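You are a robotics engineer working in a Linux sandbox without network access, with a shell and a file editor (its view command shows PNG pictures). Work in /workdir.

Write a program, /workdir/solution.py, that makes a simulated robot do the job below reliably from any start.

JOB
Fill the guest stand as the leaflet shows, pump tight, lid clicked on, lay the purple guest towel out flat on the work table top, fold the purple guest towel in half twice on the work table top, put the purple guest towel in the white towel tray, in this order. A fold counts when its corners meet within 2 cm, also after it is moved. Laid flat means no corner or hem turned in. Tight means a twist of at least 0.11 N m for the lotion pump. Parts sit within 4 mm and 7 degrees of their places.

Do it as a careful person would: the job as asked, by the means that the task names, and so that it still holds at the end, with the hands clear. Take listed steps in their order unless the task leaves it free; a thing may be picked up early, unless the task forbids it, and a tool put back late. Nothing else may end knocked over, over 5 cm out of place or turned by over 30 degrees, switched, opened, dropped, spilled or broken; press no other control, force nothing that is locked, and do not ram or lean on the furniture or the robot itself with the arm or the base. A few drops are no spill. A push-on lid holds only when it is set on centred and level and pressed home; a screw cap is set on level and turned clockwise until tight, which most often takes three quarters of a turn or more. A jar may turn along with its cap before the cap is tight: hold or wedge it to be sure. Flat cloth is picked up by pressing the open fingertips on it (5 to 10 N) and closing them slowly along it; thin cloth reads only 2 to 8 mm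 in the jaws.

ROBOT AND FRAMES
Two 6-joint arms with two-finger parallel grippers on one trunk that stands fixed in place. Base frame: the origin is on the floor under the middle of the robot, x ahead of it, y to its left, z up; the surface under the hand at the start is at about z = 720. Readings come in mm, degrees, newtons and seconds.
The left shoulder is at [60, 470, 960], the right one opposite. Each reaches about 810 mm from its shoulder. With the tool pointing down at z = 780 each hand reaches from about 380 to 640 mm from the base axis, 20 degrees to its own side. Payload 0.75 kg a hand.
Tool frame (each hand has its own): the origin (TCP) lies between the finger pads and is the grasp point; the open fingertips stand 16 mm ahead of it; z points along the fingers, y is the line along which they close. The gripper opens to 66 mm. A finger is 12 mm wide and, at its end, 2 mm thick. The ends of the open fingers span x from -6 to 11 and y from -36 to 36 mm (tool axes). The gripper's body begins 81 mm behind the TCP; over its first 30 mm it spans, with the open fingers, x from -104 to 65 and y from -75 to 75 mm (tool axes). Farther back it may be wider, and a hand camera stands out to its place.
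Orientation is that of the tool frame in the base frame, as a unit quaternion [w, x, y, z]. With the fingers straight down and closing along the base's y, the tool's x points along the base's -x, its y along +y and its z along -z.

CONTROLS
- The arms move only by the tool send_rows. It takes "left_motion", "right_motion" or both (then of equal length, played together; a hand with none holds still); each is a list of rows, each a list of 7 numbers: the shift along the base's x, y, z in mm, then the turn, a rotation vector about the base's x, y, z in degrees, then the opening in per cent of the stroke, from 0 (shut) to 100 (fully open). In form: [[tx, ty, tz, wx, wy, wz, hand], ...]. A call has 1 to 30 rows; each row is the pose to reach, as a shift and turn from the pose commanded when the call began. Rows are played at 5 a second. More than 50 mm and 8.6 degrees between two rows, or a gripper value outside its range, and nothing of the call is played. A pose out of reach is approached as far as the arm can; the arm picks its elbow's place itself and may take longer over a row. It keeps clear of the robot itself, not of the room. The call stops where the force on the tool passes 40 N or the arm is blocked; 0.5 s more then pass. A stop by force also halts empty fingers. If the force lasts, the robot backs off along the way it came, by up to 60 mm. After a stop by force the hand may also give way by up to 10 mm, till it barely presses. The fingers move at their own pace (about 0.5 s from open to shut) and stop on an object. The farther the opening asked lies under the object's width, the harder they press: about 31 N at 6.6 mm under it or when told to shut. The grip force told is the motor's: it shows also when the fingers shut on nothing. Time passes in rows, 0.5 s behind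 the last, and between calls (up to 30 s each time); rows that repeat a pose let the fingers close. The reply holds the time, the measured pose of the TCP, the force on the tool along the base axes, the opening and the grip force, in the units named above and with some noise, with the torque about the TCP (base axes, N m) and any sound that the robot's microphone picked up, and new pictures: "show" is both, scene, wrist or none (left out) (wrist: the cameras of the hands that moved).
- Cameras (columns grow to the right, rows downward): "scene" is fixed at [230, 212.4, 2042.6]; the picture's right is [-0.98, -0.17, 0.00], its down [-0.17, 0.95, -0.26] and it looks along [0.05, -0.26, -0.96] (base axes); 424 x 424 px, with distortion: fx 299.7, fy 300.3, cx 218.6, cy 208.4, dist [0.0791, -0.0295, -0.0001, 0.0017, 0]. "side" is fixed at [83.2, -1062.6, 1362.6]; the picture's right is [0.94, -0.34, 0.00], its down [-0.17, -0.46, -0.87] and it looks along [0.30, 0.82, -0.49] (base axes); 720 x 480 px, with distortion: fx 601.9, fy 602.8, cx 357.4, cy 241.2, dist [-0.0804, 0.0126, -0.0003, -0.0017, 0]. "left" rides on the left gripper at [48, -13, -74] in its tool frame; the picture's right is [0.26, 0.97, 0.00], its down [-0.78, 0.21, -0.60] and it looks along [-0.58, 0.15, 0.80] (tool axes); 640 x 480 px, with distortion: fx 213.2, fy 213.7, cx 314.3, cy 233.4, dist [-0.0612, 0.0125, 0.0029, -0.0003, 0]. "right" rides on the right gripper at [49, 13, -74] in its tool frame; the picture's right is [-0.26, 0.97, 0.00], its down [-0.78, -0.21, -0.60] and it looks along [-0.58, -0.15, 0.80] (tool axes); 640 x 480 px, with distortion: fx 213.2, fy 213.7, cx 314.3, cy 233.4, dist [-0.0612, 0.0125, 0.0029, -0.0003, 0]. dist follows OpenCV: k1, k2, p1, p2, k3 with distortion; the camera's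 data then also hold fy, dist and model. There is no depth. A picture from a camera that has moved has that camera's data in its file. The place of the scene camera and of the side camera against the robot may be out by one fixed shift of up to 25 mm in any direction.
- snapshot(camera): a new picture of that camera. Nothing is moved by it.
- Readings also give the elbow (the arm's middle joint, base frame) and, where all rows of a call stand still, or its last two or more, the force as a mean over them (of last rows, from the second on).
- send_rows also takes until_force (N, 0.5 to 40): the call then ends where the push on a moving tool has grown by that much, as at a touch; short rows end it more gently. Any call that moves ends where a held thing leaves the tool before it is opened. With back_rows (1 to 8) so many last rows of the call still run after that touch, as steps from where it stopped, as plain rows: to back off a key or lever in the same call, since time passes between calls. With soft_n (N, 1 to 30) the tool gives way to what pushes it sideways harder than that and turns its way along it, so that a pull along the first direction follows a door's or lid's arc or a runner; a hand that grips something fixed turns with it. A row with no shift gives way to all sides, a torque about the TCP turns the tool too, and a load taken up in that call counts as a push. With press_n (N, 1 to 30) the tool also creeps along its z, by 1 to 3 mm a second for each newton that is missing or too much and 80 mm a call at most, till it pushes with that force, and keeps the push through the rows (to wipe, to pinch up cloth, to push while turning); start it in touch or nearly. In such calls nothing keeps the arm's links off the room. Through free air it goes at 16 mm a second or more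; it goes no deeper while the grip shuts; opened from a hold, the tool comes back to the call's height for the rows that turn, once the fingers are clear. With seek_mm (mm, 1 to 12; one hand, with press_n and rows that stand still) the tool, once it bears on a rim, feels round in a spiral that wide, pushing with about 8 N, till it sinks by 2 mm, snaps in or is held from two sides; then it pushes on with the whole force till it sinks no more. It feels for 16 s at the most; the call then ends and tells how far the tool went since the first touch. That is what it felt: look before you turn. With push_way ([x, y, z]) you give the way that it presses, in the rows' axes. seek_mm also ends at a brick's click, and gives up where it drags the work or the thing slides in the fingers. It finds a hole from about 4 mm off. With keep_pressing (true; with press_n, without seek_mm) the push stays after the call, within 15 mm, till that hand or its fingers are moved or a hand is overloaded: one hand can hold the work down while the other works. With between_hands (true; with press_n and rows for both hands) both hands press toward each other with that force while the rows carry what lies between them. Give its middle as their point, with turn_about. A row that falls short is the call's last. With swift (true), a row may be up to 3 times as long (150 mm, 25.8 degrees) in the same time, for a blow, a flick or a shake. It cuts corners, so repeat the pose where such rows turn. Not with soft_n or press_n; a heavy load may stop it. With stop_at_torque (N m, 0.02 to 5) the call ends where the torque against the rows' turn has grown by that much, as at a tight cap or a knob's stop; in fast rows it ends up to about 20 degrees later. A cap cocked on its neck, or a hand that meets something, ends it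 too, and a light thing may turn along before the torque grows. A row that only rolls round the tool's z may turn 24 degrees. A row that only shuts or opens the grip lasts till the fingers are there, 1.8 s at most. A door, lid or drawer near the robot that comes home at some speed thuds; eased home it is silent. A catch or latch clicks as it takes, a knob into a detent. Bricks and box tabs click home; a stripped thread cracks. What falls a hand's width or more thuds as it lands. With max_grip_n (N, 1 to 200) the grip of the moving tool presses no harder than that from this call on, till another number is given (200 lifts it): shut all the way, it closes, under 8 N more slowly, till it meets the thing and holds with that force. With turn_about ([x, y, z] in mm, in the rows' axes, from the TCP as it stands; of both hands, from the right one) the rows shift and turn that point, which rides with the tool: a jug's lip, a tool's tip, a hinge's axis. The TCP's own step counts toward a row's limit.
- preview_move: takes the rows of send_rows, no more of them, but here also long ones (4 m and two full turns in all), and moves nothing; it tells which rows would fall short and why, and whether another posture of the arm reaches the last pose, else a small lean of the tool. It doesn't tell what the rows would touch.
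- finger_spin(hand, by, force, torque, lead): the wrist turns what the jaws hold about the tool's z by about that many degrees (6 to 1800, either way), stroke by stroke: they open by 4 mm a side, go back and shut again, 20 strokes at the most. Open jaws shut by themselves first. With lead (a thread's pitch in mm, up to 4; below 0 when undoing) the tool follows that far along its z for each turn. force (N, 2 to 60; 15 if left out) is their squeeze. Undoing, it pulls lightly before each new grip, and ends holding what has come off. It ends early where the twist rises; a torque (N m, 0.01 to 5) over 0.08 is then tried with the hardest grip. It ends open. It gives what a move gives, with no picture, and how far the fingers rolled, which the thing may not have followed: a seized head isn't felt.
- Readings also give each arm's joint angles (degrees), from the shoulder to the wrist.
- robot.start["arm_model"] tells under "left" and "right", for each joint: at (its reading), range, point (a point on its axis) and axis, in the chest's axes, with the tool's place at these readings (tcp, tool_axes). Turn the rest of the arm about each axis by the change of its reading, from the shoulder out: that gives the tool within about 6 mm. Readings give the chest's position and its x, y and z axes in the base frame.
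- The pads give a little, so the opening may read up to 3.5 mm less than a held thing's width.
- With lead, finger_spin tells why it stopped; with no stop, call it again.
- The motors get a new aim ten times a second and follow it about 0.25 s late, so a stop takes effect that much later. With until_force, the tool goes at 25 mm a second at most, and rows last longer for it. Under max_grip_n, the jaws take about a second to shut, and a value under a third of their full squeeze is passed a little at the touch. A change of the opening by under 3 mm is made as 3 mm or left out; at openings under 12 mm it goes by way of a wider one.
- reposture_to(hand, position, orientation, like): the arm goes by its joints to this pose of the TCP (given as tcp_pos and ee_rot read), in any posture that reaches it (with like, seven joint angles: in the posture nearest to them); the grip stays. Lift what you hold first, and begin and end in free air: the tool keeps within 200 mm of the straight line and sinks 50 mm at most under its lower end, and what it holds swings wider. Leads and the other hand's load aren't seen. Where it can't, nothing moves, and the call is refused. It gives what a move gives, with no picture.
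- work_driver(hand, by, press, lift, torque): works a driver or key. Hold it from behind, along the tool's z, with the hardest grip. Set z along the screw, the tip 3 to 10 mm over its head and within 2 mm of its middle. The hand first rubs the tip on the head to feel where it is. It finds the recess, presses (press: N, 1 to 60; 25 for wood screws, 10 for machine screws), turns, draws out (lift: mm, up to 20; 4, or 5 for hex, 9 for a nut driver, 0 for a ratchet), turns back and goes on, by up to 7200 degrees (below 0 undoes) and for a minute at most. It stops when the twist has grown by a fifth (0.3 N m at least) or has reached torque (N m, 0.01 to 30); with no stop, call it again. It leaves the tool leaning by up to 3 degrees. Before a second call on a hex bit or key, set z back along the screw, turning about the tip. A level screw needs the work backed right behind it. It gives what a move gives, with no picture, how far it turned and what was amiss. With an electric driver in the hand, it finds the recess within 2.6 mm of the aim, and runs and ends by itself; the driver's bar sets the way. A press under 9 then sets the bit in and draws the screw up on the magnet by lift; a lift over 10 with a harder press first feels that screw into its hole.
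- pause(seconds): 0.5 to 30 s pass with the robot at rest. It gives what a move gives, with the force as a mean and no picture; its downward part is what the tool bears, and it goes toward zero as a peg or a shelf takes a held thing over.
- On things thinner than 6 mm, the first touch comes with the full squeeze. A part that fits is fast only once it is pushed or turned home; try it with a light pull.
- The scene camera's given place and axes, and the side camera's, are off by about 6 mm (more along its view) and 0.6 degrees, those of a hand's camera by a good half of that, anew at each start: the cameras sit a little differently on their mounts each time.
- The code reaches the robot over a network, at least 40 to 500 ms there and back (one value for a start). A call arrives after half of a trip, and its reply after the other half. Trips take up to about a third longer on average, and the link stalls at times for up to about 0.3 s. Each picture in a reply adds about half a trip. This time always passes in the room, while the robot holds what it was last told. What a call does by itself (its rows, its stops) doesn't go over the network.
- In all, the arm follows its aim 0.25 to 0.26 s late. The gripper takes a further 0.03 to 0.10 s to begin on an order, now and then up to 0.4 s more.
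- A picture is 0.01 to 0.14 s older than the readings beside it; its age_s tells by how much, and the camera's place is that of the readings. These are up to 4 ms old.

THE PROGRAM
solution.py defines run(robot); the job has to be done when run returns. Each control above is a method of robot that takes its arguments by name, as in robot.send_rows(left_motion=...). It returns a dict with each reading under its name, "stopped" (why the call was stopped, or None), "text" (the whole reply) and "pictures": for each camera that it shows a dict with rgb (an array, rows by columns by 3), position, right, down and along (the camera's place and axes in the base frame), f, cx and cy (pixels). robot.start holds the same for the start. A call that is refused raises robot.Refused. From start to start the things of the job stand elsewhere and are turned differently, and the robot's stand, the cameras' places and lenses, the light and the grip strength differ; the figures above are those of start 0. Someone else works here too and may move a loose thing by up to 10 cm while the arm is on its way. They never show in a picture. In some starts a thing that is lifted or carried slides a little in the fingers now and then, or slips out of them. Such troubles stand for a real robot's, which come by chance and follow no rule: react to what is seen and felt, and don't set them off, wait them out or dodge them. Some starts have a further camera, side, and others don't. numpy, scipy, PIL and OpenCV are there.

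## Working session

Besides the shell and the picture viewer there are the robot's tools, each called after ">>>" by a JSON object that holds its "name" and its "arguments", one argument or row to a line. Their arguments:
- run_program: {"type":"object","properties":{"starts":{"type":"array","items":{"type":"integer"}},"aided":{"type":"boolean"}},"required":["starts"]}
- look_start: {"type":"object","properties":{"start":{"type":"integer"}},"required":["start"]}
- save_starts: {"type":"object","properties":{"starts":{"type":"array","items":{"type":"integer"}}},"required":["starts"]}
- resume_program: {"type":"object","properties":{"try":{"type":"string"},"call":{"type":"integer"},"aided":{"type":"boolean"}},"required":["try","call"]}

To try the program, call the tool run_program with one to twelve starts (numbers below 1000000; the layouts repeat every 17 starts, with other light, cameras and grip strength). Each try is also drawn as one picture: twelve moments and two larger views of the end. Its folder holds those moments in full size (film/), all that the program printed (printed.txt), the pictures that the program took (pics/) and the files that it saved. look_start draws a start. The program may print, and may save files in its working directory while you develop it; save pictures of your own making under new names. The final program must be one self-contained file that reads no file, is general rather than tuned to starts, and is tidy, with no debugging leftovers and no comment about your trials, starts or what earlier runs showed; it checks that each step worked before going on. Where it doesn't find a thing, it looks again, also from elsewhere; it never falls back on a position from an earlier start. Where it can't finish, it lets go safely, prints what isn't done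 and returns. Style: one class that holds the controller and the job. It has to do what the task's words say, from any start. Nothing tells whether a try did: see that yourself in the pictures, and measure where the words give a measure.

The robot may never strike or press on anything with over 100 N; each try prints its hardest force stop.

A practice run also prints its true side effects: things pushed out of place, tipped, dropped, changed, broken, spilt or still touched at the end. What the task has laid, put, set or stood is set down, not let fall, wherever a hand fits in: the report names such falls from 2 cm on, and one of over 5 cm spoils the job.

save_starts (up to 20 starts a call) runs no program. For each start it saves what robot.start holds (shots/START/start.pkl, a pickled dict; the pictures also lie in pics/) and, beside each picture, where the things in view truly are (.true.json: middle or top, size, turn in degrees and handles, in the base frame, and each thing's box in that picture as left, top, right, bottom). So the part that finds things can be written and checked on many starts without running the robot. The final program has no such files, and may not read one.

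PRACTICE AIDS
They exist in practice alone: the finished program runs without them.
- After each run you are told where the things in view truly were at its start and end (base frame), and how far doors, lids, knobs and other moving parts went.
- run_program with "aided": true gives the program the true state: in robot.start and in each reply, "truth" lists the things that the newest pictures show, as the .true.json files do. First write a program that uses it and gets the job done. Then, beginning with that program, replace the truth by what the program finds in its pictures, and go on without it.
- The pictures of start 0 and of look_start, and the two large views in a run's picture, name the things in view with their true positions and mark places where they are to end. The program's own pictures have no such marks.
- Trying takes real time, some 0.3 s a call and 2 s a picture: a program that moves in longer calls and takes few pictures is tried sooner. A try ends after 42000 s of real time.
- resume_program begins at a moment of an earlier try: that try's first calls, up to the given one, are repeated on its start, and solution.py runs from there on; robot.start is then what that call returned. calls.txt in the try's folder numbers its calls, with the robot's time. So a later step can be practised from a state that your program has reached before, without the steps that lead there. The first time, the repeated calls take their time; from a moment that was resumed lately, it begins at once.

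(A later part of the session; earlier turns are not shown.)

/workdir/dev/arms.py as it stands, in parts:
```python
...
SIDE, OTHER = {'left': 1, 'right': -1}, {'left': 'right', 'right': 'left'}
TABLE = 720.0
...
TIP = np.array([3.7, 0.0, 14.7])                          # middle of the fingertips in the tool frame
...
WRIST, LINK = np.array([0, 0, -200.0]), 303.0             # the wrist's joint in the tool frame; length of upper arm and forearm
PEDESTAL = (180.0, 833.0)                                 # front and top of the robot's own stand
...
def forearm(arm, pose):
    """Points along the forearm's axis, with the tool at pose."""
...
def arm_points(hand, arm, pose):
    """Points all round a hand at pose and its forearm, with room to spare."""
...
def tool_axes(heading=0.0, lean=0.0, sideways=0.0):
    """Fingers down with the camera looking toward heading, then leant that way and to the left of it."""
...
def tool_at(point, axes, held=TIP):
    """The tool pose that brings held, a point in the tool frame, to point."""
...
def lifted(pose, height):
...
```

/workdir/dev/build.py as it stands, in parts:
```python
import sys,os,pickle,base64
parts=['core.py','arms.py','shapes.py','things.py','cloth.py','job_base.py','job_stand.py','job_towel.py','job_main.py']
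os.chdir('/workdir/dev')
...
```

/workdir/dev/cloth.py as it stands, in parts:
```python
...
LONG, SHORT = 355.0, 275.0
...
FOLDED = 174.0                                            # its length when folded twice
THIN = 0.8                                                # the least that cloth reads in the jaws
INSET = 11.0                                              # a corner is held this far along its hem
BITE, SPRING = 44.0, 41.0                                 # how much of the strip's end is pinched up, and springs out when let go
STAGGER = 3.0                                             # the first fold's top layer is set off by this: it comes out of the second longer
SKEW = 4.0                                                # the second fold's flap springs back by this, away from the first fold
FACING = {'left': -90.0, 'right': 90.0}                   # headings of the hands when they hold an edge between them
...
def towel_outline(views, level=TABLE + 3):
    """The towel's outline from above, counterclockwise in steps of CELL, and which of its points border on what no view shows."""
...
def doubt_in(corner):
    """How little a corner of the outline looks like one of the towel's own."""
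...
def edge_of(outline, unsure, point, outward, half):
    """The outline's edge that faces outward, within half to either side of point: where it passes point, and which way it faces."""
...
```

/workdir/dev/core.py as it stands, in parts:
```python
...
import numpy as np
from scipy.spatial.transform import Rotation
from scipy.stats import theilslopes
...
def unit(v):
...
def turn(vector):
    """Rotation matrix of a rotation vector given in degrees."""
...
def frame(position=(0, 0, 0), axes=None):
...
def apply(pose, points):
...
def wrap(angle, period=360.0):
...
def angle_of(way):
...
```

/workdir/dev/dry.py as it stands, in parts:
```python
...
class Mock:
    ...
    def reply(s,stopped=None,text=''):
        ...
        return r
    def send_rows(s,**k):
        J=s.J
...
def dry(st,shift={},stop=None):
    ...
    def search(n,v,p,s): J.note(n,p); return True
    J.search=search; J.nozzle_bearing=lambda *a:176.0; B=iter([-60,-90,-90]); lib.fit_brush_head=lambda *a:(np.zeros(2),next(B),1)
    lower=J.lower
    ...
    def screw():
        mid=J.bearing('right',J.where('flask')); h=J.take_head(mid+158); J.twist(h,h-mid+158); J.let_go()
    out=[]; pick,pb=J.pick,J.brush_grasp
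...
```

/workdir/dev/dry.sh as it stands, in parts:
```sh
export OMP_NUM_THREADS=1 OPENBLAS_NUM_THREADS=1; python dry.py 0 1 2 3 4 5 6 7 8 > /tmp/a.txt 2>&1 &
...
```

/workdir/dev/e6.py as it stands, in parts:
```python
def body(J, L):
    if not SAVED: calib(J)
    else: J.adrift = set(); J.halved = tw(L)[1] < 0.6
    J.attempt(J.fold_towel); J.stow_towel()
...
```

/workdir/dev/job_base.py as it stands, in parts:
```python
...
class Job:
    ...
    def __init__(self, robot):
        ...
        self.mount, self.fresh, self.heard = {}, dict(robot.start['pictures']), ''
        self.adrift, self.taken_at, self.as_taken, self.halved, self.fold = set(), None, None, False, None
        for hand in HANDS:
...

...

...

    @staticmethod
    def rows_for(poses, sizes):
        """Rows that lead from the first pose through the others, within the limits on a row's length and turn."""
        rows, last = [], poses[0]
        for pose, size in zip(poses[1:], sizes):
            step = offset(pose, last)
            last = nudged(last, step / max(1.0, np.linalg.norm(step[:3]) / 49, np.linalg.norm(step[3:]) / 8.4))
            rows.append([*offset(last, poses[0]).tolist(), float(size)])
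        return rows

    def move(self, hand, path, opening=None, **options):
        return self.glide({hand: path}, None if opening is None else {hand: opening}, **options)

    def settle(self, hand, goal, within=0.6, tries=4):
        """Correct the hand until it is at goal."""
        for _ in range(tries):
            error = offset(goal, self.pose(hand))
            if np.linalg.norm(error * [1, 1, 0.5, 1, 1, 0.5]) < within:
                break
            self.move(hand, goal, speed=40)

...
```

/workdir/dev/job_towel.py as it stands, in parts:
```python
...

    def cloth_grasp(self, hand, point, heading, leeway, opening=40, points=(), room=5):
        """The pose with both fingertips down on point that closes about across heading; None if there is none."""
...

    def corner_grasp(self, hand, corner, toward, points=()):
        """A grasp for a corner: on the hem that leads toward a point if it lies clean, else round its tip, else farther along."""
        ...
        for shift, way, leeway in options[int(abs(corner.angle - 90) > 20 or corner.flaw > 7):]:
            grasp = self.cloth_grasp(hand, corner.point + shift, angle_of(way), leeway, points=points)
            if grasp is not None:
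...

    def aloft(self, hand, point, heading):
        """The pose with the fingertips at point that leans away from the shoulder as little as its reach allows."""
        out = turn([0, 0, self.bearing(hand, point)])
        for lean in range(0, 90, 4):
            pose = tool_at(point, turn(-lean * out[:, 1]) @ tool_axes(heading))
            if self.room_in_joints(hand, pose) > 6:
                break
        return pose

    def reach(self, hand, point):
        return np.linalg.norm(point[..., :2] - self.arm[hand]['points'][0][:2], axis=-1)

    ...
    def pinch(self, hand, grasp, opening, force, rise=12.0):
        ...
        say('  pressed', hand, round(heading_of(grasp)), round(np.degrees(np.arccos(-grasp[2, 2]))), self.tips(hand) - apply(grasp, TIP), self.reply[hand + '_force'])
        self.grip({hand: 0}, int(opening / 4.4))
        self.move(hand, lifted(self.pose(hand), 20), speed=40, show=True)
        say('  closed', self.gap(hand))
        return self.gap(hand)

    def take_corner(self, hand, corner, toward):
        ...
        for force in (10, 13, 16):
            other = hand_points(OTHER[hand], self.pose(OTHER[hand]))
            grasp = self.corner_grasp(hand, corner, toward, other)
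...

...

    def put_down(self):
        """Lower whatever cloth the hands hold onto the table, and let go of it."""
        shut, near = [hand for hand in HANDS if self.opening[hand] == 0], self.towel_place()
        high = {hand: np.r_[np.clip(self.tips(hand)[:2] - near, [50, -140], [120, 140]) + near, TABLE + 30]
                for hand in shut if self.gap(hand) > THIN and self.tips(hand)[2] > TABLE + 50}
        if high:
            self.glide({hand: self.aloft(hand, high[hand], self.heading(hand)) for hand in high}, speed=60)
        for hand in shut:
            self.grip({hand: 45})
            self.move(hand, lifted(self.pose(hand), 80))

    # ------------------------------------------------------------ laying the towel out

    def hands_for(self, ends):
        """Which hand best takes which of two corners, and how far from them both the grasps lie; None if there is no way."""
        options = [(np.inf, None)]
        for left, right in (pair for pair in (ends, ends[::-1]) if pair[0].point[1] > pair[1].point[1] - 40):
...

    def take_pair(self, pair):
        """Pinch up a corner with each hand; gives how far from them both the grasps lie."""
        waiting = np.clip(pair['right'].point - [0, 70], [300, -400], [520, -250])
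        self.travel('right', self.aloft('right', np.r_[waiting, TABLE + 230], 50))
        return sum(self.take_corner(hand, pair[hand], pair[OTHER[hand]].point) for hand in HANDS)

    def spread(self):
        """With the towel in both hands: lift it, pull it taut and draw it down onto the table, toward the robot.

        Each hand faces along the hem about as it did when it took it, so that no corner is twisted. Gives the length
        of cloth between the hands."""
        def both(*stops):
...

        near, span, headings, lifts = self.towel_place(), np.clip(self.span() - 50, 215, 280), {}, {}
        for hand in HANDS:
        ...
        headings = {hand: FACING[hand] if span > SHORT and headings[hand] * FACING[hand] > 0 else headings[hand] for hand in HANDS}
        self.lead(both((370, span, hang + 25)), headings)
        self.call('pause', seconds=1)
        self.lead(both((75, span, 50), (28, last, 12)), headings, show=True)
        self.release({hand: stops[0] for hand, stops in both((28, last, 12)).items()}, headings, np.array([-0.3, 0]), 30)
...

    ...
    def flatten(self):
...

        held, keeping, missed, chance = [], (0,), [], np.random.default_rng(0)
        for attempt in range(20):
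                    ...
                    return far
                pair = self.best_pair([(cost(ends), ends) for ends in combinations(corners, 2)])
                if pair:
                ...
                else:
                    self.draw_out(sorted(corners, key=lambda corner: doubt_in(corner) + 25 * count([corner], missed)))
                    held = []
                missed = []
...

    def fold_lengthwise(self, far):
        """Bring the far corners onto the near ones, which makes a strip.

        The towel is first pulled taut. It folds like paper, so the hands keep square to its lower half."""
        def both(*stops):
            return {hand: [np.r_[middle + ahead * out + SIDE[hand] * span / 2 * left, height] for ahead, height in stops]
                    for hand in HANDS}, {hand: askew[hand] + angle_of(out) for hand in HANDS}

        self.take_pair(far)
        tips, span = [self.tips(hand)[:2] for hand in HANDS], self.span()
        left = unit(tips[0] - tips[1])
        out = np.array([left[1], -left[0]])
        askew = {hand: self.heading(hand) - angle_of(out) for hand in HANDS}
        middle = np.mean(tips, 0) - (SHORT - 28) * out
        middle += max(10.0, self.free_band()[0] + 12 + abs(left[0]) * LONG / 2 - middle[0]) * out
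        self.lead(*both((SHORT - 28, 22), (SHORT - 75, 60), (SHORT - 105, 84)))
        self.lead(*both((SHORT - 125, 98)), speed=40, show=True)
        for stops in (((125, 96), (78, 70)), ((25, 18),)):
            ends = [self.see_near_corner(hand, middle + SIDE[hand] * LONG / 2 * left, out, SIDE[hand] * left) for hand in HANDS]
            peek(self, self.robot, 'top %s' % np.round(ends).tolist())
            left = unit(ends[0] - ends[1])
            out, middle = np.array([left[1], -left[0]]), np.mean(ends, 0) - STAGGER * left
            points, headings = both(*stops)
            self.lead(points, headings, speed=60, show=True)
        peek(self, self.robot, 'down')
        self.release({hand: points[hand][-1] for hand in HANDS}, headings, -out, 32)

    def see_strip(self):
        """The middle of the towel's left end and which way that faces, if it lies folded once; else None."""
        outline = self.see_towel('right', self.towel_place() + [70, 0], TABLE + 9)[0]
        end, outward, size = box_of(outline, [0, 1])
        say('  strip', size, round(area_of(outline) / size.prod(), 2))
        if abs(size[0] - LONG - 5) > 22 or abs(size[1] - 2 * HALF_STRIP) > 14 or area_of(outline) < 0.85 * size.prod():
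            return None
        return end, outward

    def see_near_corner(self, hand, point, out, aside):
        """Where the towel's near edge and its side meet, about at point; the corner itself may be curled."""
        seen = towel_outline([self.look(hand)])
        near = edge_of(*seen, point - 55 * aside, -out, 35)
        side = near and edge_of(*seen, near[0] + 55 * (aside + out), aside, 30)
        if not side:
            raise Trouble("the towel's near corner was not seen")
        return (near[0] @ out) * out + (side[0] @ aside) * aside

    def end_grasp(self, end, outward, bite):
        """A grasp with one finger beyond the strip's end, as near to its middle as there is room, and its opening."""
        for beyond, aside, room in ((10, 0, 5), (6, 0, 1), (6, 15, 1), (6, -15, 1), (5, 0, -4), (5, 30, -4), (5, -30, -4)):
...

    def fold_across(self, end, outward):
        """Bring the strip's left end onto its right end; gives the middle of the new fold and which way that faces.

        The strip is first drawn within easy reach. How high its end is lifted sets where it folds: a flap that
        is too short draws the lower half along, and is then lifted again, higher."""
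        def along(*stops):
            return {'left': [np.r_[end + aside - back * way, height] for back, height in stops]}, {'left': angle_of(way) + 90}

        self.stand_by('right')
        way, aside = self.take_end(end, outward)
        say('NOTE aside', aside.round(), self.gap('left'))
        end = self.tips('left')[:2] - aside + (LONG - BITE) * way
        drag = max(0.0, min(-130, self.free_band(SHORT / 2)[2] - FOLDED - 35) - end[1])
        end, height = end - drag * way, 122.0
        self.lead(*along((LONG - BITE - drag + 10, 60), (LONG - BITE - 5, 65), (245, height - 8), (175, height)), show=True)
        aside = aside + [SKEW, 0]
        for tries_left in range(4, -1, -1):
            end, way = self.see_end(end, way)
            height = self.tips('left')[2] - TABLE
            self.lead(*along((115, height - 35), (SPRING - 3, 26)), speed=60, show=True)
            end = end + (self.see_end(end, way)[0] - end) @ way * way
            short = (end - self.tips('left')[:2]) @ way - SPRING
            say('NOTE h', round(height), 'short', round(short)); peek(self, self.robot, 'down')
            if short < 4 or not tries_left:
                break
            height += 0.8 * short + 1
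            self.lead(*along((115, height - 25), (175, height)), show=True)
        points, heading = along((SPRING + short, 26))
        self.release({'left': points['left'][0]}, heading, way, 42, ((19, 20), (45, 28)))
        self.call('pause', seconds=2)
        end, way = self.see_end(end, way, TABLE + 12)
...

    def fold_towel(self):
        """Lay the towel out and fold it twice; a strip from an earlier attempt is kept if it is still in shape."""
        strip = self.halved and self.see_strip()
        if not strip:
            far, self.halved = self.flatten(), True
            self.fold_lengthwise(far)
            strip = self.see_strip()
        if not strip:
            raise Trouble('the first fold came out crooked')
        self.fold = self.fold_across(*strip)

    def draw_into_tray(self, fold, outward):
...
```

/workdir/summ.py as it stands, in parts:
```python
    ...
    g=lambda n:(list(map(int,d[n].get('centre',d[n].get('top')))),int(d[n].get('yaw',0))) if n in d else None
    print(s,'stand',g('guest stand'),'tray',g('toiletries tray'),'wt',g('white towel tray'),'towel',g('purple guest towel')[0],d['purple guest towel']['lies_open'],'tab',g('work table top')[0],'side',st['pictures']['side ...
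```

```bash
cd /workdir/dev && cat > /tmp/p2.py <<'EOF'
from ed import *
sub('core.py','from scipy.spatial.transform','from scipy.ndimage import gaussian_filter1d\nfrom scipy.spatial.transform')
f='job_towel.py'
method(f,'cloth_grasp','''
    def cloth_grasp(self, hand, point, heading, leeway, opening=40, other=(), room=5):
        """The pose with both fingertips down on point that closes about across heading, clear of the other arm's points; or None."""
        bearing, options, other = self.bearing(hand, point), [], np.reshape(other, (-1, 3))
        points = np.concatenate([self.obstacles(), self.top_of('blue tray', 8.0), other])
        points[points[:, 0] <= PEDESTAL[0]] += [12, 0, 12]
        if point[0] < self.free_band()[0] - 35:
            return None
        for way in heading + np.arange(-180, 180, 15):
            off, outward = abs(wrap(way - heading, 180)), abs(wrap(way - bearing))
            cost = off / leeway + outward / 90 + 1.5 * (abs(wrap(way - heading)) > 90)
            options += [(cost + abs(lean) / 15, way, lean) for lean in range(-24, 41, 4) if off <= 3 * leeway and outward < 150]
        for _, way, lean in sorted(options):
            pose = tool_at(np.r_[point[:2], TABLE + 3], tool_axes(way, lean))
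            if self.reach(hand, apply(pose, WRIST)) < 610 and self.room(hand, lifted(pose, 5), opening, points) > room \\
                    and cdist(forearm(self.arm[hand], pose), other).min(initial=np.inf) > 45 \\
                    and all(self.room_in_joints(hand, lifted(pose, up)) > 3 for up in (-10, 70)):
                return pose
        return None
''')
sub('core.py','from scipy.spatial.transform','from scipy.spatial.distance import cdist\nfrom scipy.spatial.transform')
sub(f,'def corner_grasp(self, hand, corner, toward, points=()):','def corner_grasp(self, hand, corner, toward, other=()):')
sub(f,'leeway, points=points)','leeway, other=other)')
method(f,'aloft','''
    def aloft(self, hand, point, heading):
        """The pose with the fingertips at point that leans away from the shoulder as little as its reach allows."""
        out, options = turn([0, 0, self.bearing(hand, point)]), []
        for lean in range(0, 70, 4):
            pose = tool_at(point, turn(-lean * out[:, 1]) @ tool_axes(heading))
            options.append((self.room_in_joints(hand, pose), pose))
            if options[-1][0] > 6:
                break
        return max(options, key=lambda option: option[0])[1]
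''')
sub(f,'''        self.grip({hand: 0}, int(opening / 4.4))
''','''        self.grip({hand: 0}, int(opening / 4.4))
        self.adrift.add(hand)
''')
sub(f,"other = hand_points(OTHER[hand], self.pose(OTHER[hand]))","other = self.other_arm(hand)")
method(f,'put_down','''
    def put_down(self):
        """Lower whatever cloth the hands hold onto the table and let go of it; a hand alone draws it a little to its side."""
        shut, near = [hand for hand in HANDS if self.opening[hand] == 0], self.towel_place()
        full, goals = [hand for hand in shut if self.gap(hand) > THIN], {}
        for hand in (hand for hand in HANDS if hand not in full and (full or hand in shut)):
            self.grip({hand: max(45, self.opening[hand])})
            self.stand_by(hand)
        for hand in full:
            spot, farthest = self.tips(hand)[:2] - near + [0, 50 * SIDE[hand] * (len(full) == 1)], 120 + 130 * (self.tips(hand)[2] < TABLE + 70)
            goals[hand] = self.aloft(hand, np.r_[near + np.clip(spot, [50, -140], [farthest, 140]), TABLE + 25], self.heading(hand))
        if full:
            self.glide(goals, speed=60)
            self.grip(dict.fromkeys(full, 45))
            self.glide({hand: lifted(self.pose(hand), 80) for hand in full})
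''')
method(f,'hands_for','''
    @staticmethod
    def making_way(pose, left, right):
        """Where the left hand, which has taken its corner at pose, waits while the right one takes the other."""
        shift = np.clip(260 - np.linalg.norm(left.point - right.point), 0, 60)
        return frame(pose[:3, 3] + [0, shift, min(shift, 20)], pose[:3, :3])

    def hands_for(self, ends):
        """Which hand best takes which of two corners, and how far from them both the grasps lie; None if there is no way."""
        options = [(np.inf, None)]
        for left, right in (pair for pair in (ends, ends[::-1]) if pair[0].point[1] > pair[1].point[1] - 40):
            first = self.corner_grasp('left', left, right.point)
            if first is not None:
                taken = [arm_points('left', self.arm['left'], lifted(self.making_way(first, left, right), up)) for up in (-50, 20)]
                second = self.corner_grasp('right', right, left.point, np.concatenate(taken) - [0, 8, 0])
                if second is not None:
                    miss = np.linalg.norm(apply(first, TIP)[:2] - left.point) + np.linalg.norm(apply(second, TIP)[:2] - right.point)
                    options.append((miss + (right.point[1] - left.point[1]) / 100, {'left': left, 'right': right}))
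        return min(options, key=lambda option: option[0])
''')
method(f,'take_pair','''
    def take_pair(self, pair):
        """Pinch up a corner with each hand; gives how far from them both the grasps lie."""
        left, right = pair['left'], pair['right']
        self.travel('right', self.aloft('right', np.r_[np.clip(right.point - [0, 70], [300, -400], [520, -280]), TABLE + 230], 50))
        miss = self.take_corner('left', left, right.point)
        waiting = self.making_way(self.pose('left'), left, right)
        if waiting[1, 3] > self.pose('left')[1, 3] + 3:
            self.move('left', [lifted(self.pose('left'), 15), waiting], speed=60)
        return miss + self.take_corner('right', right, left.point)
''')
sub(f,"np.clip(self.span() - 50, 215, 280)","np.clip(self.span() - 15, 225, 345)")
sub(f,'''        self.lead(both((370, span, hang + 25)), headings)
''','''        self.lead(both((370, span, hang + 10)), headings)
''')
sub(f,"self.lead(both((75, span, 50), (28, last, 12)), headings, show=True)","self.lead(both((260, span, hang - 35), (75, span, 50), (28, last, 12)), headings, show=True)")
sub(f,"held, keeping, missed, chance = [], (0,), [], np.random.default_rng(0)","held, keeping, missed, chance = self.hem, (40, 20, 0), [], np.random.default_rng(0)")
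sub(f,"pair = self.best_pair([(cost(ends), ends) for ends in combinations(corners, 2)])","pair = len(missed) % 5 < 4 and self.best_pair([(cost(ends), ends) for ends in combinations(corners, 2)])")
sub(f,'''                    self.draw_out(sorted(corners, key=lambda corner: doubt_in(corner) + 25 * count([corner], missed)))
''','''                    corners.sort(key=lambda corner: doubt_in(corner) + 25 * count([corner], missed))
                    missed += [corner.point for corner in corners[:1]]
                    self.draw_out(corners)
''')
method(f,'fold_lengthwise','''
    def fold_lengthwise(self, far):
        """Bring the far corners onto the near ones, which makes a strip.

        The towel is first pulled taut, which shows how deep each hand has bitten into it. It folds like paper,
        so the hands keep square to its lower half; how high they go sets where it folds."""
        def both(*stops):
            points = [np.c_[middle + np.outer([span / 2, -span / 2], left) + np.outer(ahead, out), height * np.ones(2)] for ahead, height in stops]
            return dict(zip(HANDS, np.swapaxes(points, 0, 1))), {hand: askew[hand] + angle_of(out) for hand in HANDS}

        def see_edge():
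            ends = np.array([self.see_near_corner(hand, middle + (SIDE[hand] * LONG / 2 + STAGGER) * left, out, SIDE[hand] * left) for hand in HANDS])
            along = unit(ends[0] - ends[1])
            peek(self, self.robot, 'top %s' % np.round(ends).tolist())
            return ends, ends.mean(0) - STAGGER * along, np.array([along[1], -along[0]]), along

        self.take_pair(far)
        tips, span = [self.tips(hand)[:2] for hand in HANDS], self.span()
        left = unit(tips[0] - tips[1])
        out = np.array([left[1], -left[0]])
        askew = {hand: self.heading(hand) - angle_of(out) for hand in HANDS}
        middle = np.mean(tips, 0) - (SHORT - 28) * out
        middle += max(10.0, self.free_band()[0] + 12 + abs(left[0]) * LONG / 2 - middle[0]) * out
        self.lead(*both((SHORT - 28, 22)))
        tips = [self.tips(hand)[:2] for hand in HANDS]
        self.lead(*both((SHORT - 75, 58), (SHORT - 118, 80)), speed=60, show=True)
        corners, middle, out, left = see_edge()
        deep = np.clip(SHORT - 15 - (tips - corners) @ out, -8, 25)
        top = 98 - deep.clip(0)
        say('NOTE deep', deep)
        self.lead(*both((145, top), (125, top - 2), (78, 0.72 * top)), speed=60, show=True)
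        corners, middle, out, left = see_edge()
        points, headings = both((22 + 0.7 * deep, 18))
        self.lead(points, headings, speed=60, show=True)
        peek(self, self.robot, 'down')
        self.hem = list(corners)
        self.release({hand: points[hand][0] for hand in HANDS}, headings, -out, 32)
''')
sub(f,'def see_edge():','def see_near_edge():'); sub(f,'= see_edge()','= see_near_edge()',2)
method(f,'see_near_corner','''
    def see_near_corner(self, hand, point, out, aside):
        """Where the towel's near edge and its side meet, if the hand's camera shows them, else point; the corner itself may be curled."""
        seen = towel_outline([self.look(hand)])
        near = edge_of(*seen, point - 45 * aside, -out, 30)
        side = near and edge_of(*seen, near[0] + 45 * aside + 55 * out, aside, 30)
        if not side:
            say('NOTE near corner unseen', hand)
            return point
        return near[0] + (side[0] - near[0]) @ aside * (aside - near[1] @ aside / (near[1] @ out) * out)
''')
method(f,'fold_across','''
    def fold_across(self, end, outward):
        """Bring the strip's left end onto its right end; gives the middle of the new fold and which way that faces.

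        The strip is first drawn within easy reach."""
        def along(*stops):
            return {'left': [np.r_[end + aside - back * way, height] for back, height in stops]}, {'left': angle_of(way) + 90}

        self.stand_by('right')
        way, aside = self.take_end(end, outward)
        say('NOTE aside', aside.round(), self.gap('left'))
        end = self.tips('left')[:2] - aside + (LONG - BITE) * way
        drag = max(0.0, min(-110, self.free_band(SHORT / 2)[2] - FOLDED - 35) - end[1])
        end = end - drag * way
        self.lead(*along((LONG - BITE - drag + 10, 60), (LONG - BITE - 5, 65), (245, 114), (175, 122)), show=True)
        aside = aside + [SKEW, 0]
        end, way = self.see_end(end, way)
        say('NOTE h', round(self.tips('left')[2] - TABLE))
        points, heading = along((115, 88), (SPRING - 3, 26))
        self.lead(points, heading, speed=60, show=True)
        say('NOTE short', round((self.see_end(end, way)[0] - self.tips('left')[:2]) @ way - SPRING)); peek(self, self.robot, 'down')
        self.release({'left': points['left'][-1]}, heading, way, 42, ((19, 20), (45, 28)))
        self.call('pause', seconds=2)
        end, way = self.see_end(end, way, TABLE + 12)
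        fold, outward = self.see_edge(end - FOLDED * way, -way, TABLE + 14)
        say('  folded', (end - fold) @ way); peek(self, self.robot, 'FOLDED')
        if abs((end - fold) @ way - FOLDED) > 14:
            raise Trouble('the second fold came out crooked')
        return fold, outward
''')
method(f,'fold_towel','''
    def fold_towel(self):
        """Lay the towel out and fold it twice; a strip from an earlier attempt is kept if it is still in shape."""
        strip = self.hem and self.see_strip()
        if not strip:
            self.fold_lengthwise(self.flatten())
            strip = self.see_strip()
        if not strip:
            raise Trouble('the first fold came out crooked')
        self.fold = self.fold_across(*strip)
''')
sub('job_base.py','self.halved, self.fold = set(), None, None, False, None','self.hem, self.fold = set(), None, None, [], None')
sub('cloth.py','44.0, 41.0','44.0, 44.0'); sub('cloth.py','STAGGER = 3.0','STAGGER = 9.0')
sub('cloth.py',"SKEW = 4.0                                                # the second fold's flap springs back by this, away from the first fold","SKEW = -6.0                                               # the second fold's flap is set off by this: it springs toward the first fold")
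sub('e6.py',"J.halved = tw(L)[1] < 0.6","pass")
sub('dry.py',"J.nozzle_bearing=lambda *a:176.0","lib.nozzle_votes=lambda *a:1.0*(np.abs(BEARINGS-176)<3)")
sub('dry.py',"h=J.take_head(mid+158);","h=J.take_head(mid+158)[0];")
EOF
PYTHONPATH=. python /tmp/p2.py && grep -n "hand_points\|halved" *.py | grep -v "^lib\|^t[0-9]\|^e[0-9]\|^p[0-9]"; python build.py e6.py && time bash dry.sh; cat sm.py; cat shapes.py | head -90
```

```text
0 332 brush:j4=85 | pot:L8 | dish:clr-1 | lid:L7
1 337 brush:j4=85 | pot:L8 | dish:clr-1 | lid:L7
2 334 brush:j4=79 | pot:L8 | dish:clr-1 | lid:L7
3 338 brush:j4=92 | pot:L8 | dish:clr-1 | lid:L7
4 341 brush:p17,j4=86 | pot:L8 | dish:clr-2 | lid:L7
5 337 brush:p17,j4=86 | pot:L8 | dish:clr-2 | lid:L7
6 340 brush:j4=84 | pot:clr3,L8 | dish:clr-1 | lid:L7
7 339 brush:j4=84 | pot:clr3,L8 | dish:clr-1 | lid:L7
8 337 brush:j4=85 | pot:L8 | dish:clr-1 | lid:L7
9 338 brush:j4=85 | pot:L8 | dish:clr-1 | lid:L7
10 341 brush:j4=83 | pot:L16 | dish:clr-0 | lid:L15
11 337 brush:p17,j4=86 | pot:L8 | dish:clr-2 | lid:L7
12 337 brush:j4=103 | pot:L16 | dish:clr-2 | lid:L15
13 337 brush:j4=73 | pot:L8 | dish:clr-2 | lid:L7 | soap:p16
14 338 brush:j4=85 | pot:L8 | dish:clr-1 | lid:L7
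15 334 brush:p17,j4=86 | pot:L8 | dish:clr-2 | lid:L7
16 338 brush:j4=90 | pot:clr3,L8 | dish:clr-1 | lid:L7
import sys,re,glob,json,numpy as np
for d in sorted(glob.glob('../runs/%s_*'%sys.argv[1])):
    out=[]; f2=False
    try: lines=open(d+'/log.txt').read().split('\n')
    except: continue
    for l in lines:
        m=re.search(r'\) (\[\[.*\]\]) (\S+) (\S+) gap',l); c=np.array(json.loads(m.group(1))) if m else None; w=l.split() or ['']
        n=re.search(r'\((\d+)\) \[\[',l); n=n and n.group(1)
        if w[0]=='taut':
            top=np.argsort(-c[:,2])[:2]; top=sorted(top,key=lambda k:-c[k,1]); out.append('lay%d%d%s'%(*top,''.join('r' if (int(x.strip('[],'))>0)==(i==0) else '.' for i,x in enumerate(w[1:3]))))
        elif w[0]=='length': out[-1]+=':%.0f'%float(w[1])
        elif w[0]=='seen': last=c; out.append('%s@%s'%(m.group(2),n))
        elif w[0]=='closed' and float(w[1])<1.5: out.append('MISS')
        elif w[0]=="STOP": out.append("S" if sum("STOP" in o or o=="S" for o in out[-2:])==2 else 'STOP'+w[1]+' '+(re.search(r'\(row \d+: ([^;]*)',l) or re.search(r'\): ([^;]*)',l) or re.search('()',l)).group(1))
        elif w[0]=='strip' and len(last):
            l_=np.argsort(-last[:,1]); P=[sorted(p,key=lambda k:last[k,2]) for p in (l_[:2],l_[2:])]; out.append('\n   FOLD1 top-bottom L%s R%s size %s'%(*[(last[p[1]]-last[p[0]]).tolist() for p in P],l[8:]))
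        elif w[0]=='folded': out.append('len %.0f'%float(w[1]))
        elif w[0] in('FOLDED','TRAY','OVER'): out.append('\n   %s@%s spread %s rel(2nd,3rd,top) %s'%(w[0],n,w[2],(c[[P[1][1],P[0][1],P[0][0]]]-c[P[1][0]]).tolist()))
        elif 'Error' in w[0] or 'Trouble' in w[0] or 'Slipped' in w[0] or w[0]=='NOTE': out.append(l[:150])
    print(d.split('/')[-1],' '.join(out))


# ---------------------------------------------------------------- colours

def tint_of(rgb, table):
    """Per pixel: redness, blueness and lightness as logarithms, each against the table's colour."""
    logs = np.log((cv2.GaussianBlur(rgb.astype(np.float32), (0, 0), 0.8) + 8) / (np.float32(table) + 8))
    return np.dstack([logs[..., 0] - logs[..., 1], logs[..., 2] - logs[..., 1], logs.mean(2)])


def table_colour(pic, cam, hidden):
    """The colour of the bare table in a picture, or None if little of it shows."""
    x, y = np.meshgrid(np.arange(260, 780, 8.0), np.arange(-560, 420, 8.0))
    pixels = project(pic, cam, np.stack([x, y, TABLE + 0 * x], -1)).reshape(-1, 2)
    colours = sample(pic['rgb'], pixels)[sample(1 - hidden, pixels, cv2.BORDER_CONSTANT) > 0].astype(float)
    red, green, blue = colours.T
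    colours = colours[(red > 1.05 * green) & (green > 1.12 * blue) & (green > 70) & (red < 1.5 * green)]
    return np.median(colours, axis=0) if len(colours) > 40 else None


# ---------------------------------------------------------------- the stand and the trays

STAND_TOP, WELL_DEPTH, TRAY_FLOOR = 24.0, 14.0, 5.0
WELLS = {'dish': (-33.7, 42.0, 22.3), 'flask': (30.5, 70.1, 21.6), 'mug': (28.5, -3.0, 26.0), 'pot': (-32.0, -52.0, 23.6)}
PLACES = {'mug': ('mug', 0), 'flask': ('flask', 0), 'pump': ('flask', 33), 'pot': ('pot', 0), 'dish': ('dish', 0),
          'lid': ('pot', 32), 'soap': ('dish', 19)}       # the well, and how far over its floor the thing's foot belongs
SOCKET, SOCKET_DEPTH = np.array([36.1, -74.0, 50.0]), 38.0
BOARDS = {'stand': (66.0, 105.0, STAND_TOP), 'blue tray': (87.5, 112.5, 11.0), 'white tray': (117.5, 112.5, 30.0)}


def board_pose(place):
    return frame([place[0], place[1], TABLE], turn([0, 0, place[2]]))


def board_outline(name, eye, empty=()):
    """Chords of a board's edges that show from eye, in its own frame, and their contrasts."""
    a, b, z = BOARDS[name]
    corners = np.array([(a, -b, z), (a, b, z), (-a, b, z), (-a, -b, z)])
    parts = []
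    for start, end in zip(corners, np.roll(corners, -1, 0)):
        way = unit(end - start)
        facing = (eye - start) @ np.cross(way, [0, 0, 1])
        if name == 'stand':
            if facing < 0 or facing > 25:
                parts.append((stroke(start, end, 32), (1 if facing < 0 else -1, 0, 0)))
        elif name == 'blue tray':
            parts.append((stroke(start + 14 * way, end - 14 * way, 32), (0, 0.3, 1)))
        elif facing < 0:
            parts.append((stroke(start + 14 * way, end - 14 * way, 32), (-0.3, 0, 1)))
        else:
            parts.append((stroke(start + 14 * way, end - 14 * way, 32) - [0, 0, z - 1], (-0.3, 0, 1)))
    if name == 'stand':
        parts += [(ring((x, y, z), r, 32), (1, 0, 0)) for well, (x, y, r) in WELLS.items() if well in empty]
        parts += [(ring(SOCKET, 6.7, 16), (1, 0, 0))] * ('socket' in empty)
    return np.concatenate([c for c, _ in parts]), np.concatenate([np.tile(k, (len(c), 1)) for c, k in parts]).astype(float)


def board_likeness(name, tint):
    red, blue, light = np.moveaxis(tint, -1, 0)
    if name == 'stand':
        return (light < -0.4) & (red > -0.12) & (blue < 0.55)
    if name == 'blue tray':
        return (red < -0.35) & (blue > 0.5)
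    return (light > -0.15) & (blue > 0.22) & (red < -0.06) & (red > -0.4) & (blue < 0.75)


def board_guesses(name, view, count=3):
    """The likeliest places of a board in a view, from its colour."""
    a, b, z = BOARDS[name]
    cell = 5.0
    x, y = np.meshgrid(np.arange(100, 850, cell), np.arange(-700, 600, cell), indexing='ij')
    pixels = project(view.pic, view.cam, np.stack([x, y, TABLE + z + 0 * x], -1))
    votes = np.where(board_likeness(name, view.tint), 1, -0.6).astype(np.float32) * (1 - view.hidden)
    votes = sample(votes, pixels, cv2.BORDER_CONSTANT)
    u, v = np.meshgrid(*[np.arange(-40, 41) * cell] * 2, indexing='ij')
    found = []
    for yaw in range(-45, 45, 6) if name == 'white tray' else range(-24, 25, 6):
        c, s = np.cos(np.radians(yaw)), np.sin(np.radians(yaw))
        out = np.maximum(np.abs(c * u + s * v) - a, np.abs(c * v - s * u) - b)
        kernel = np.where(out < 0, 1.0, np.where(out < 25, -1.0, 0)).astype(np.float32)
        score = cv2.filter2D(votes, -1, kernel, borderType=cv2.BORDER_CONSTANT)
        best = np.unravel_index(score.argmax(), score.shape)
        found.append((score[best], x[best], y[best], yaw))
    return [np.array(f[1:], float) for f in sorted(found, reverse=True)[:count]]
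real	1m15.505s
user	2m22.069s
sys	0m0.220s
```

```bash
cd /workdir/dev && cat > dry2.py <<'EOF'
from dry import *
lib.peek=lambda *a:None; lib.show_corners=lambda *a:None; lib.say=lambda *a:print(*a) if 'NOTE' in str(a[0]) else None
def rect(x0,y0,a,b):
    c=np.array([(x0,y0),(x0+a,y0),(x0+a,y0+b),(x0,y0+b)]); o=np.concatenate([np.linspace(p,q,int(np.linalg.norm(q-p)/2),endpoint=False) for p,q in zip(c,np.roll(c,-1,0))]); return o,np.zeros(len(o),bool)
for st in map(int,sys.argv[1:]):
    J=dry(st,stop='mug'); m=J.robot; T=shot(st)[1]; t=T['white towel tray']; J.state[J.part['white tray']]=[*t['centre'][:2],wrap(t['yaw']+90,90)]; J.known.add('white tray'); m.skip=[]; m.width=3
    p=J.towel_place(); O=[rect(p[0],p[1]-LONG/2,SHORT,LONG)]; lib.towel_outline=lambda *a:O[0]
    t0=time.process_time()
    far=J.flatten(); cs=corners_of(*O[0]); pair=J.best_pair([(0,e) for e in combinations(cs,2)]); print(st,p,J.take_pair(pair),J.spread())
    J.fold_lengthwise(far); O[0]=rect(p[0],p[1]-LONG/2,144,LONG); s=J.see_strip(); m.width=7
    J.see_end=lambda e,w,*a:(e,w); J.see_edge=lambda p,o,l:(p,o)
    f=J.fold_across(*s); J.draw_into_tray(*f)
    O[0]=rect(p[0]+40,p[1]-90,200,190); cs=corners_of(*O[0]); pair=J.best_pair([(0,e) for e in combinations(cs,2)]); print({h:c.point for h,c in pair.items()},J.take_pair(pair)); J.put_down()
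    J.take_corner('left',pair['left'],pair['right'].point); J.put_down(); J.draw_out(cs); print('ok',m.t,time.process_time()-t0)
EOF
python dry2.py 0 4 2>&1 | tail -20
cat > e22.py <<'EOF'
class Cap(Exception): pass
def body(J, L):
    call, cap = J.call, [1300]
    def capped(*a, **k):
        if J.reply['time'] > cap[0]: raise Cap()
        return call(*a, **k)
    J.call = capped; find = J.find_towel_tray; began = []
    def towel(): cap[0] = J.reply['time'] + 1100; began.append(1); return find()
    J.find_towel_tray = towel
    global mark
    old = mark
    def mark(J, L):
        kept = {k: J.__dict__.pop(k) for k in ('call', 'find_towel_tray')}; n = old(J, L); J.__dict__.update(kept); return n
    try: J.work()
    except Cap: say('NOTE capped'); print('CAPPED')
    except Exception as e: print('CRASH', repr(e)); say(traceback.format_exc())
    if not began:
        cap[0] = 1e9; J.load = None; J.grip({'right': STROKE}); J.move('right', lifted(J.pose('right'), 80))
        J.attempt(towel); J.attempt(J.fold_towel); J.stow_towel()
def run(robot): dev(robot, body)
EOF
python build.py e22.py; python -c "import ast;ast.parse(open('/workdir/solution.py').read())"; cat ss.py
```

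```text
                       ~~~~~~~~~~~~~~^^^^^^^^^^^^^^^^^^^^^^^^^^^^^^^^^^^^^^^
  File "/workdir/dev/lib.py", line 1764, in see_towel
    self.stand_by(OTHER[hand])
    ~~~~~~~~~~~~~^^^^^^^^^^^^^
  File "/workdir/dev/lib.py", line 1747, in stand_by
    self.travel(hand, goal, STROKE)
    ~~~~~~~~~~~^^^^^^^^^^^^^^^^^^^^
  File "/workdir/dev/lib.py", line 1199, in travel
    stopped = self.move(hand, max(ways, key=lambda way: round(way[0]))[1] + [goal], opening, **options)
  File "/workdir/dev/lib.py", line 940, in move
    return self.glide({hand: path}, None if opening is None else {hand: opening}, **options)
           ~~~~~~~~~~^^^^^^^^^^^^^^^^^^^^^^^^^^^^^^^^^^^^^^^^^^^^^^^^^^^^^^^^^^^^^^^^^^^^^^^
  File "/workdir/dev/lib.py", line 899, in glide
    stopped = self.call('send_rows', show='wrist' if show and rows[-1] > count else 'none', **motions, **options)
  File "/workdir/dev/lib.py", line 857, in call
    reply = getattr(self.robot, control)(**arguments)
  File "/workdir/dev/dry.py", line 27, in send_rows
    s.t+=len(m)/5+.8
         ~~~^^^
TypeError: object of type 'NoneType' has no len()
import sys,re,glob
# compact stand summary
for d in sorted(glob.glob('../runs/%s_*'%sys.argv[1])):
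    out=[]; t0=None
    for l in open(d+'/log.txt').read().split('\n'):
        w=l.split() or ['']
        if w[0]=='==':
            if 'towel' in l: out.append('| towel'+w[-2]+w[-1][:-2]); break
            out.append('| '+(w[3] if w[2]=='the' else w[1])+w[-2]+w[-1][:-2])
        elif w[0]=='lowered': out.append('%.0f'%float(w[1]))
        elif w[0]=='seated': out[-1]+='!'
        elif w[0]=='sought': out.append('seek'+''.join(w[1:2]))
        elif w[0]=='head': out.append('H')
        elif w[0]=='turn': out[-1]+='T' if w[-1]=='True' or float(w[-2])>.16 else 't'
        elif w[0]=='lid': out.append('P'+w[1]+('snap' if 'heard' in l else ''))
        elif w[0]=='gap': out.append('G')
        elif w[0]=='check' and w[1]=='again': out.append('AGAIN'+w[-1])
        elif w[0]=='STOP' and 'torque' not in l: out.append('STOP'+w[1]+':'+(re.search(r'\(row \d+: ([^;(]*)',l) or re.search(r'\): ([^;]*)',l) or re.search('()',l)).group(1)[:28])
        elif w[0]=='NOTE' or 'Error' in w[0]: out.append(l[:70])
    print(d.split('_')[-1],' '.join(out))
    for l in open(d+'/log.txt'):
        if l.startswith('STAND'): print('   ',re.sub(r"[.']0?| +(?= )|tilt 0 ",'',l.strip()))
```

```bash
cd /workdir/dev && sed -i "s|s.t+=len(m)/5+.8|s.t+=len(k.get('left_motion') or k['right_motion'])/5+.8|" dry.py && sed -i "s|    def send_rows(s,\*\*k):|    def pause(s,**k): return s.reply()\n    def send_rows(s,**k):|" dry.py && python dry2.py 0 4 2>&1 | tail -20
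```

```text
0 [254. -70.] 32.55764119219941 362.0045297507972
NOTE deep [-6. -7.]
NOTE aside [0. 0.] 7
NOTE h 122
NOTE short -3
{'left': array([494.,  30.]), 'right': array([ 294., -160.])} 32.55764119219941
ok 283.19999999999993 4.363056888
4 [254. -88.] 32.55764119219941 361.9718137022231
NOTE deep [-6. -7.]
NOTE aside [0. 0.] 7
NOTE h 122
NOTE short -3
{'left': array([494.,  12.]), 'right': array([ 294., -178.])} 32.55764119219941
ok 283.19999999999993 4.314146409
```

```bash
cd /workdir
cd dev && python build.py e22.py
```

```text
(no output)
```

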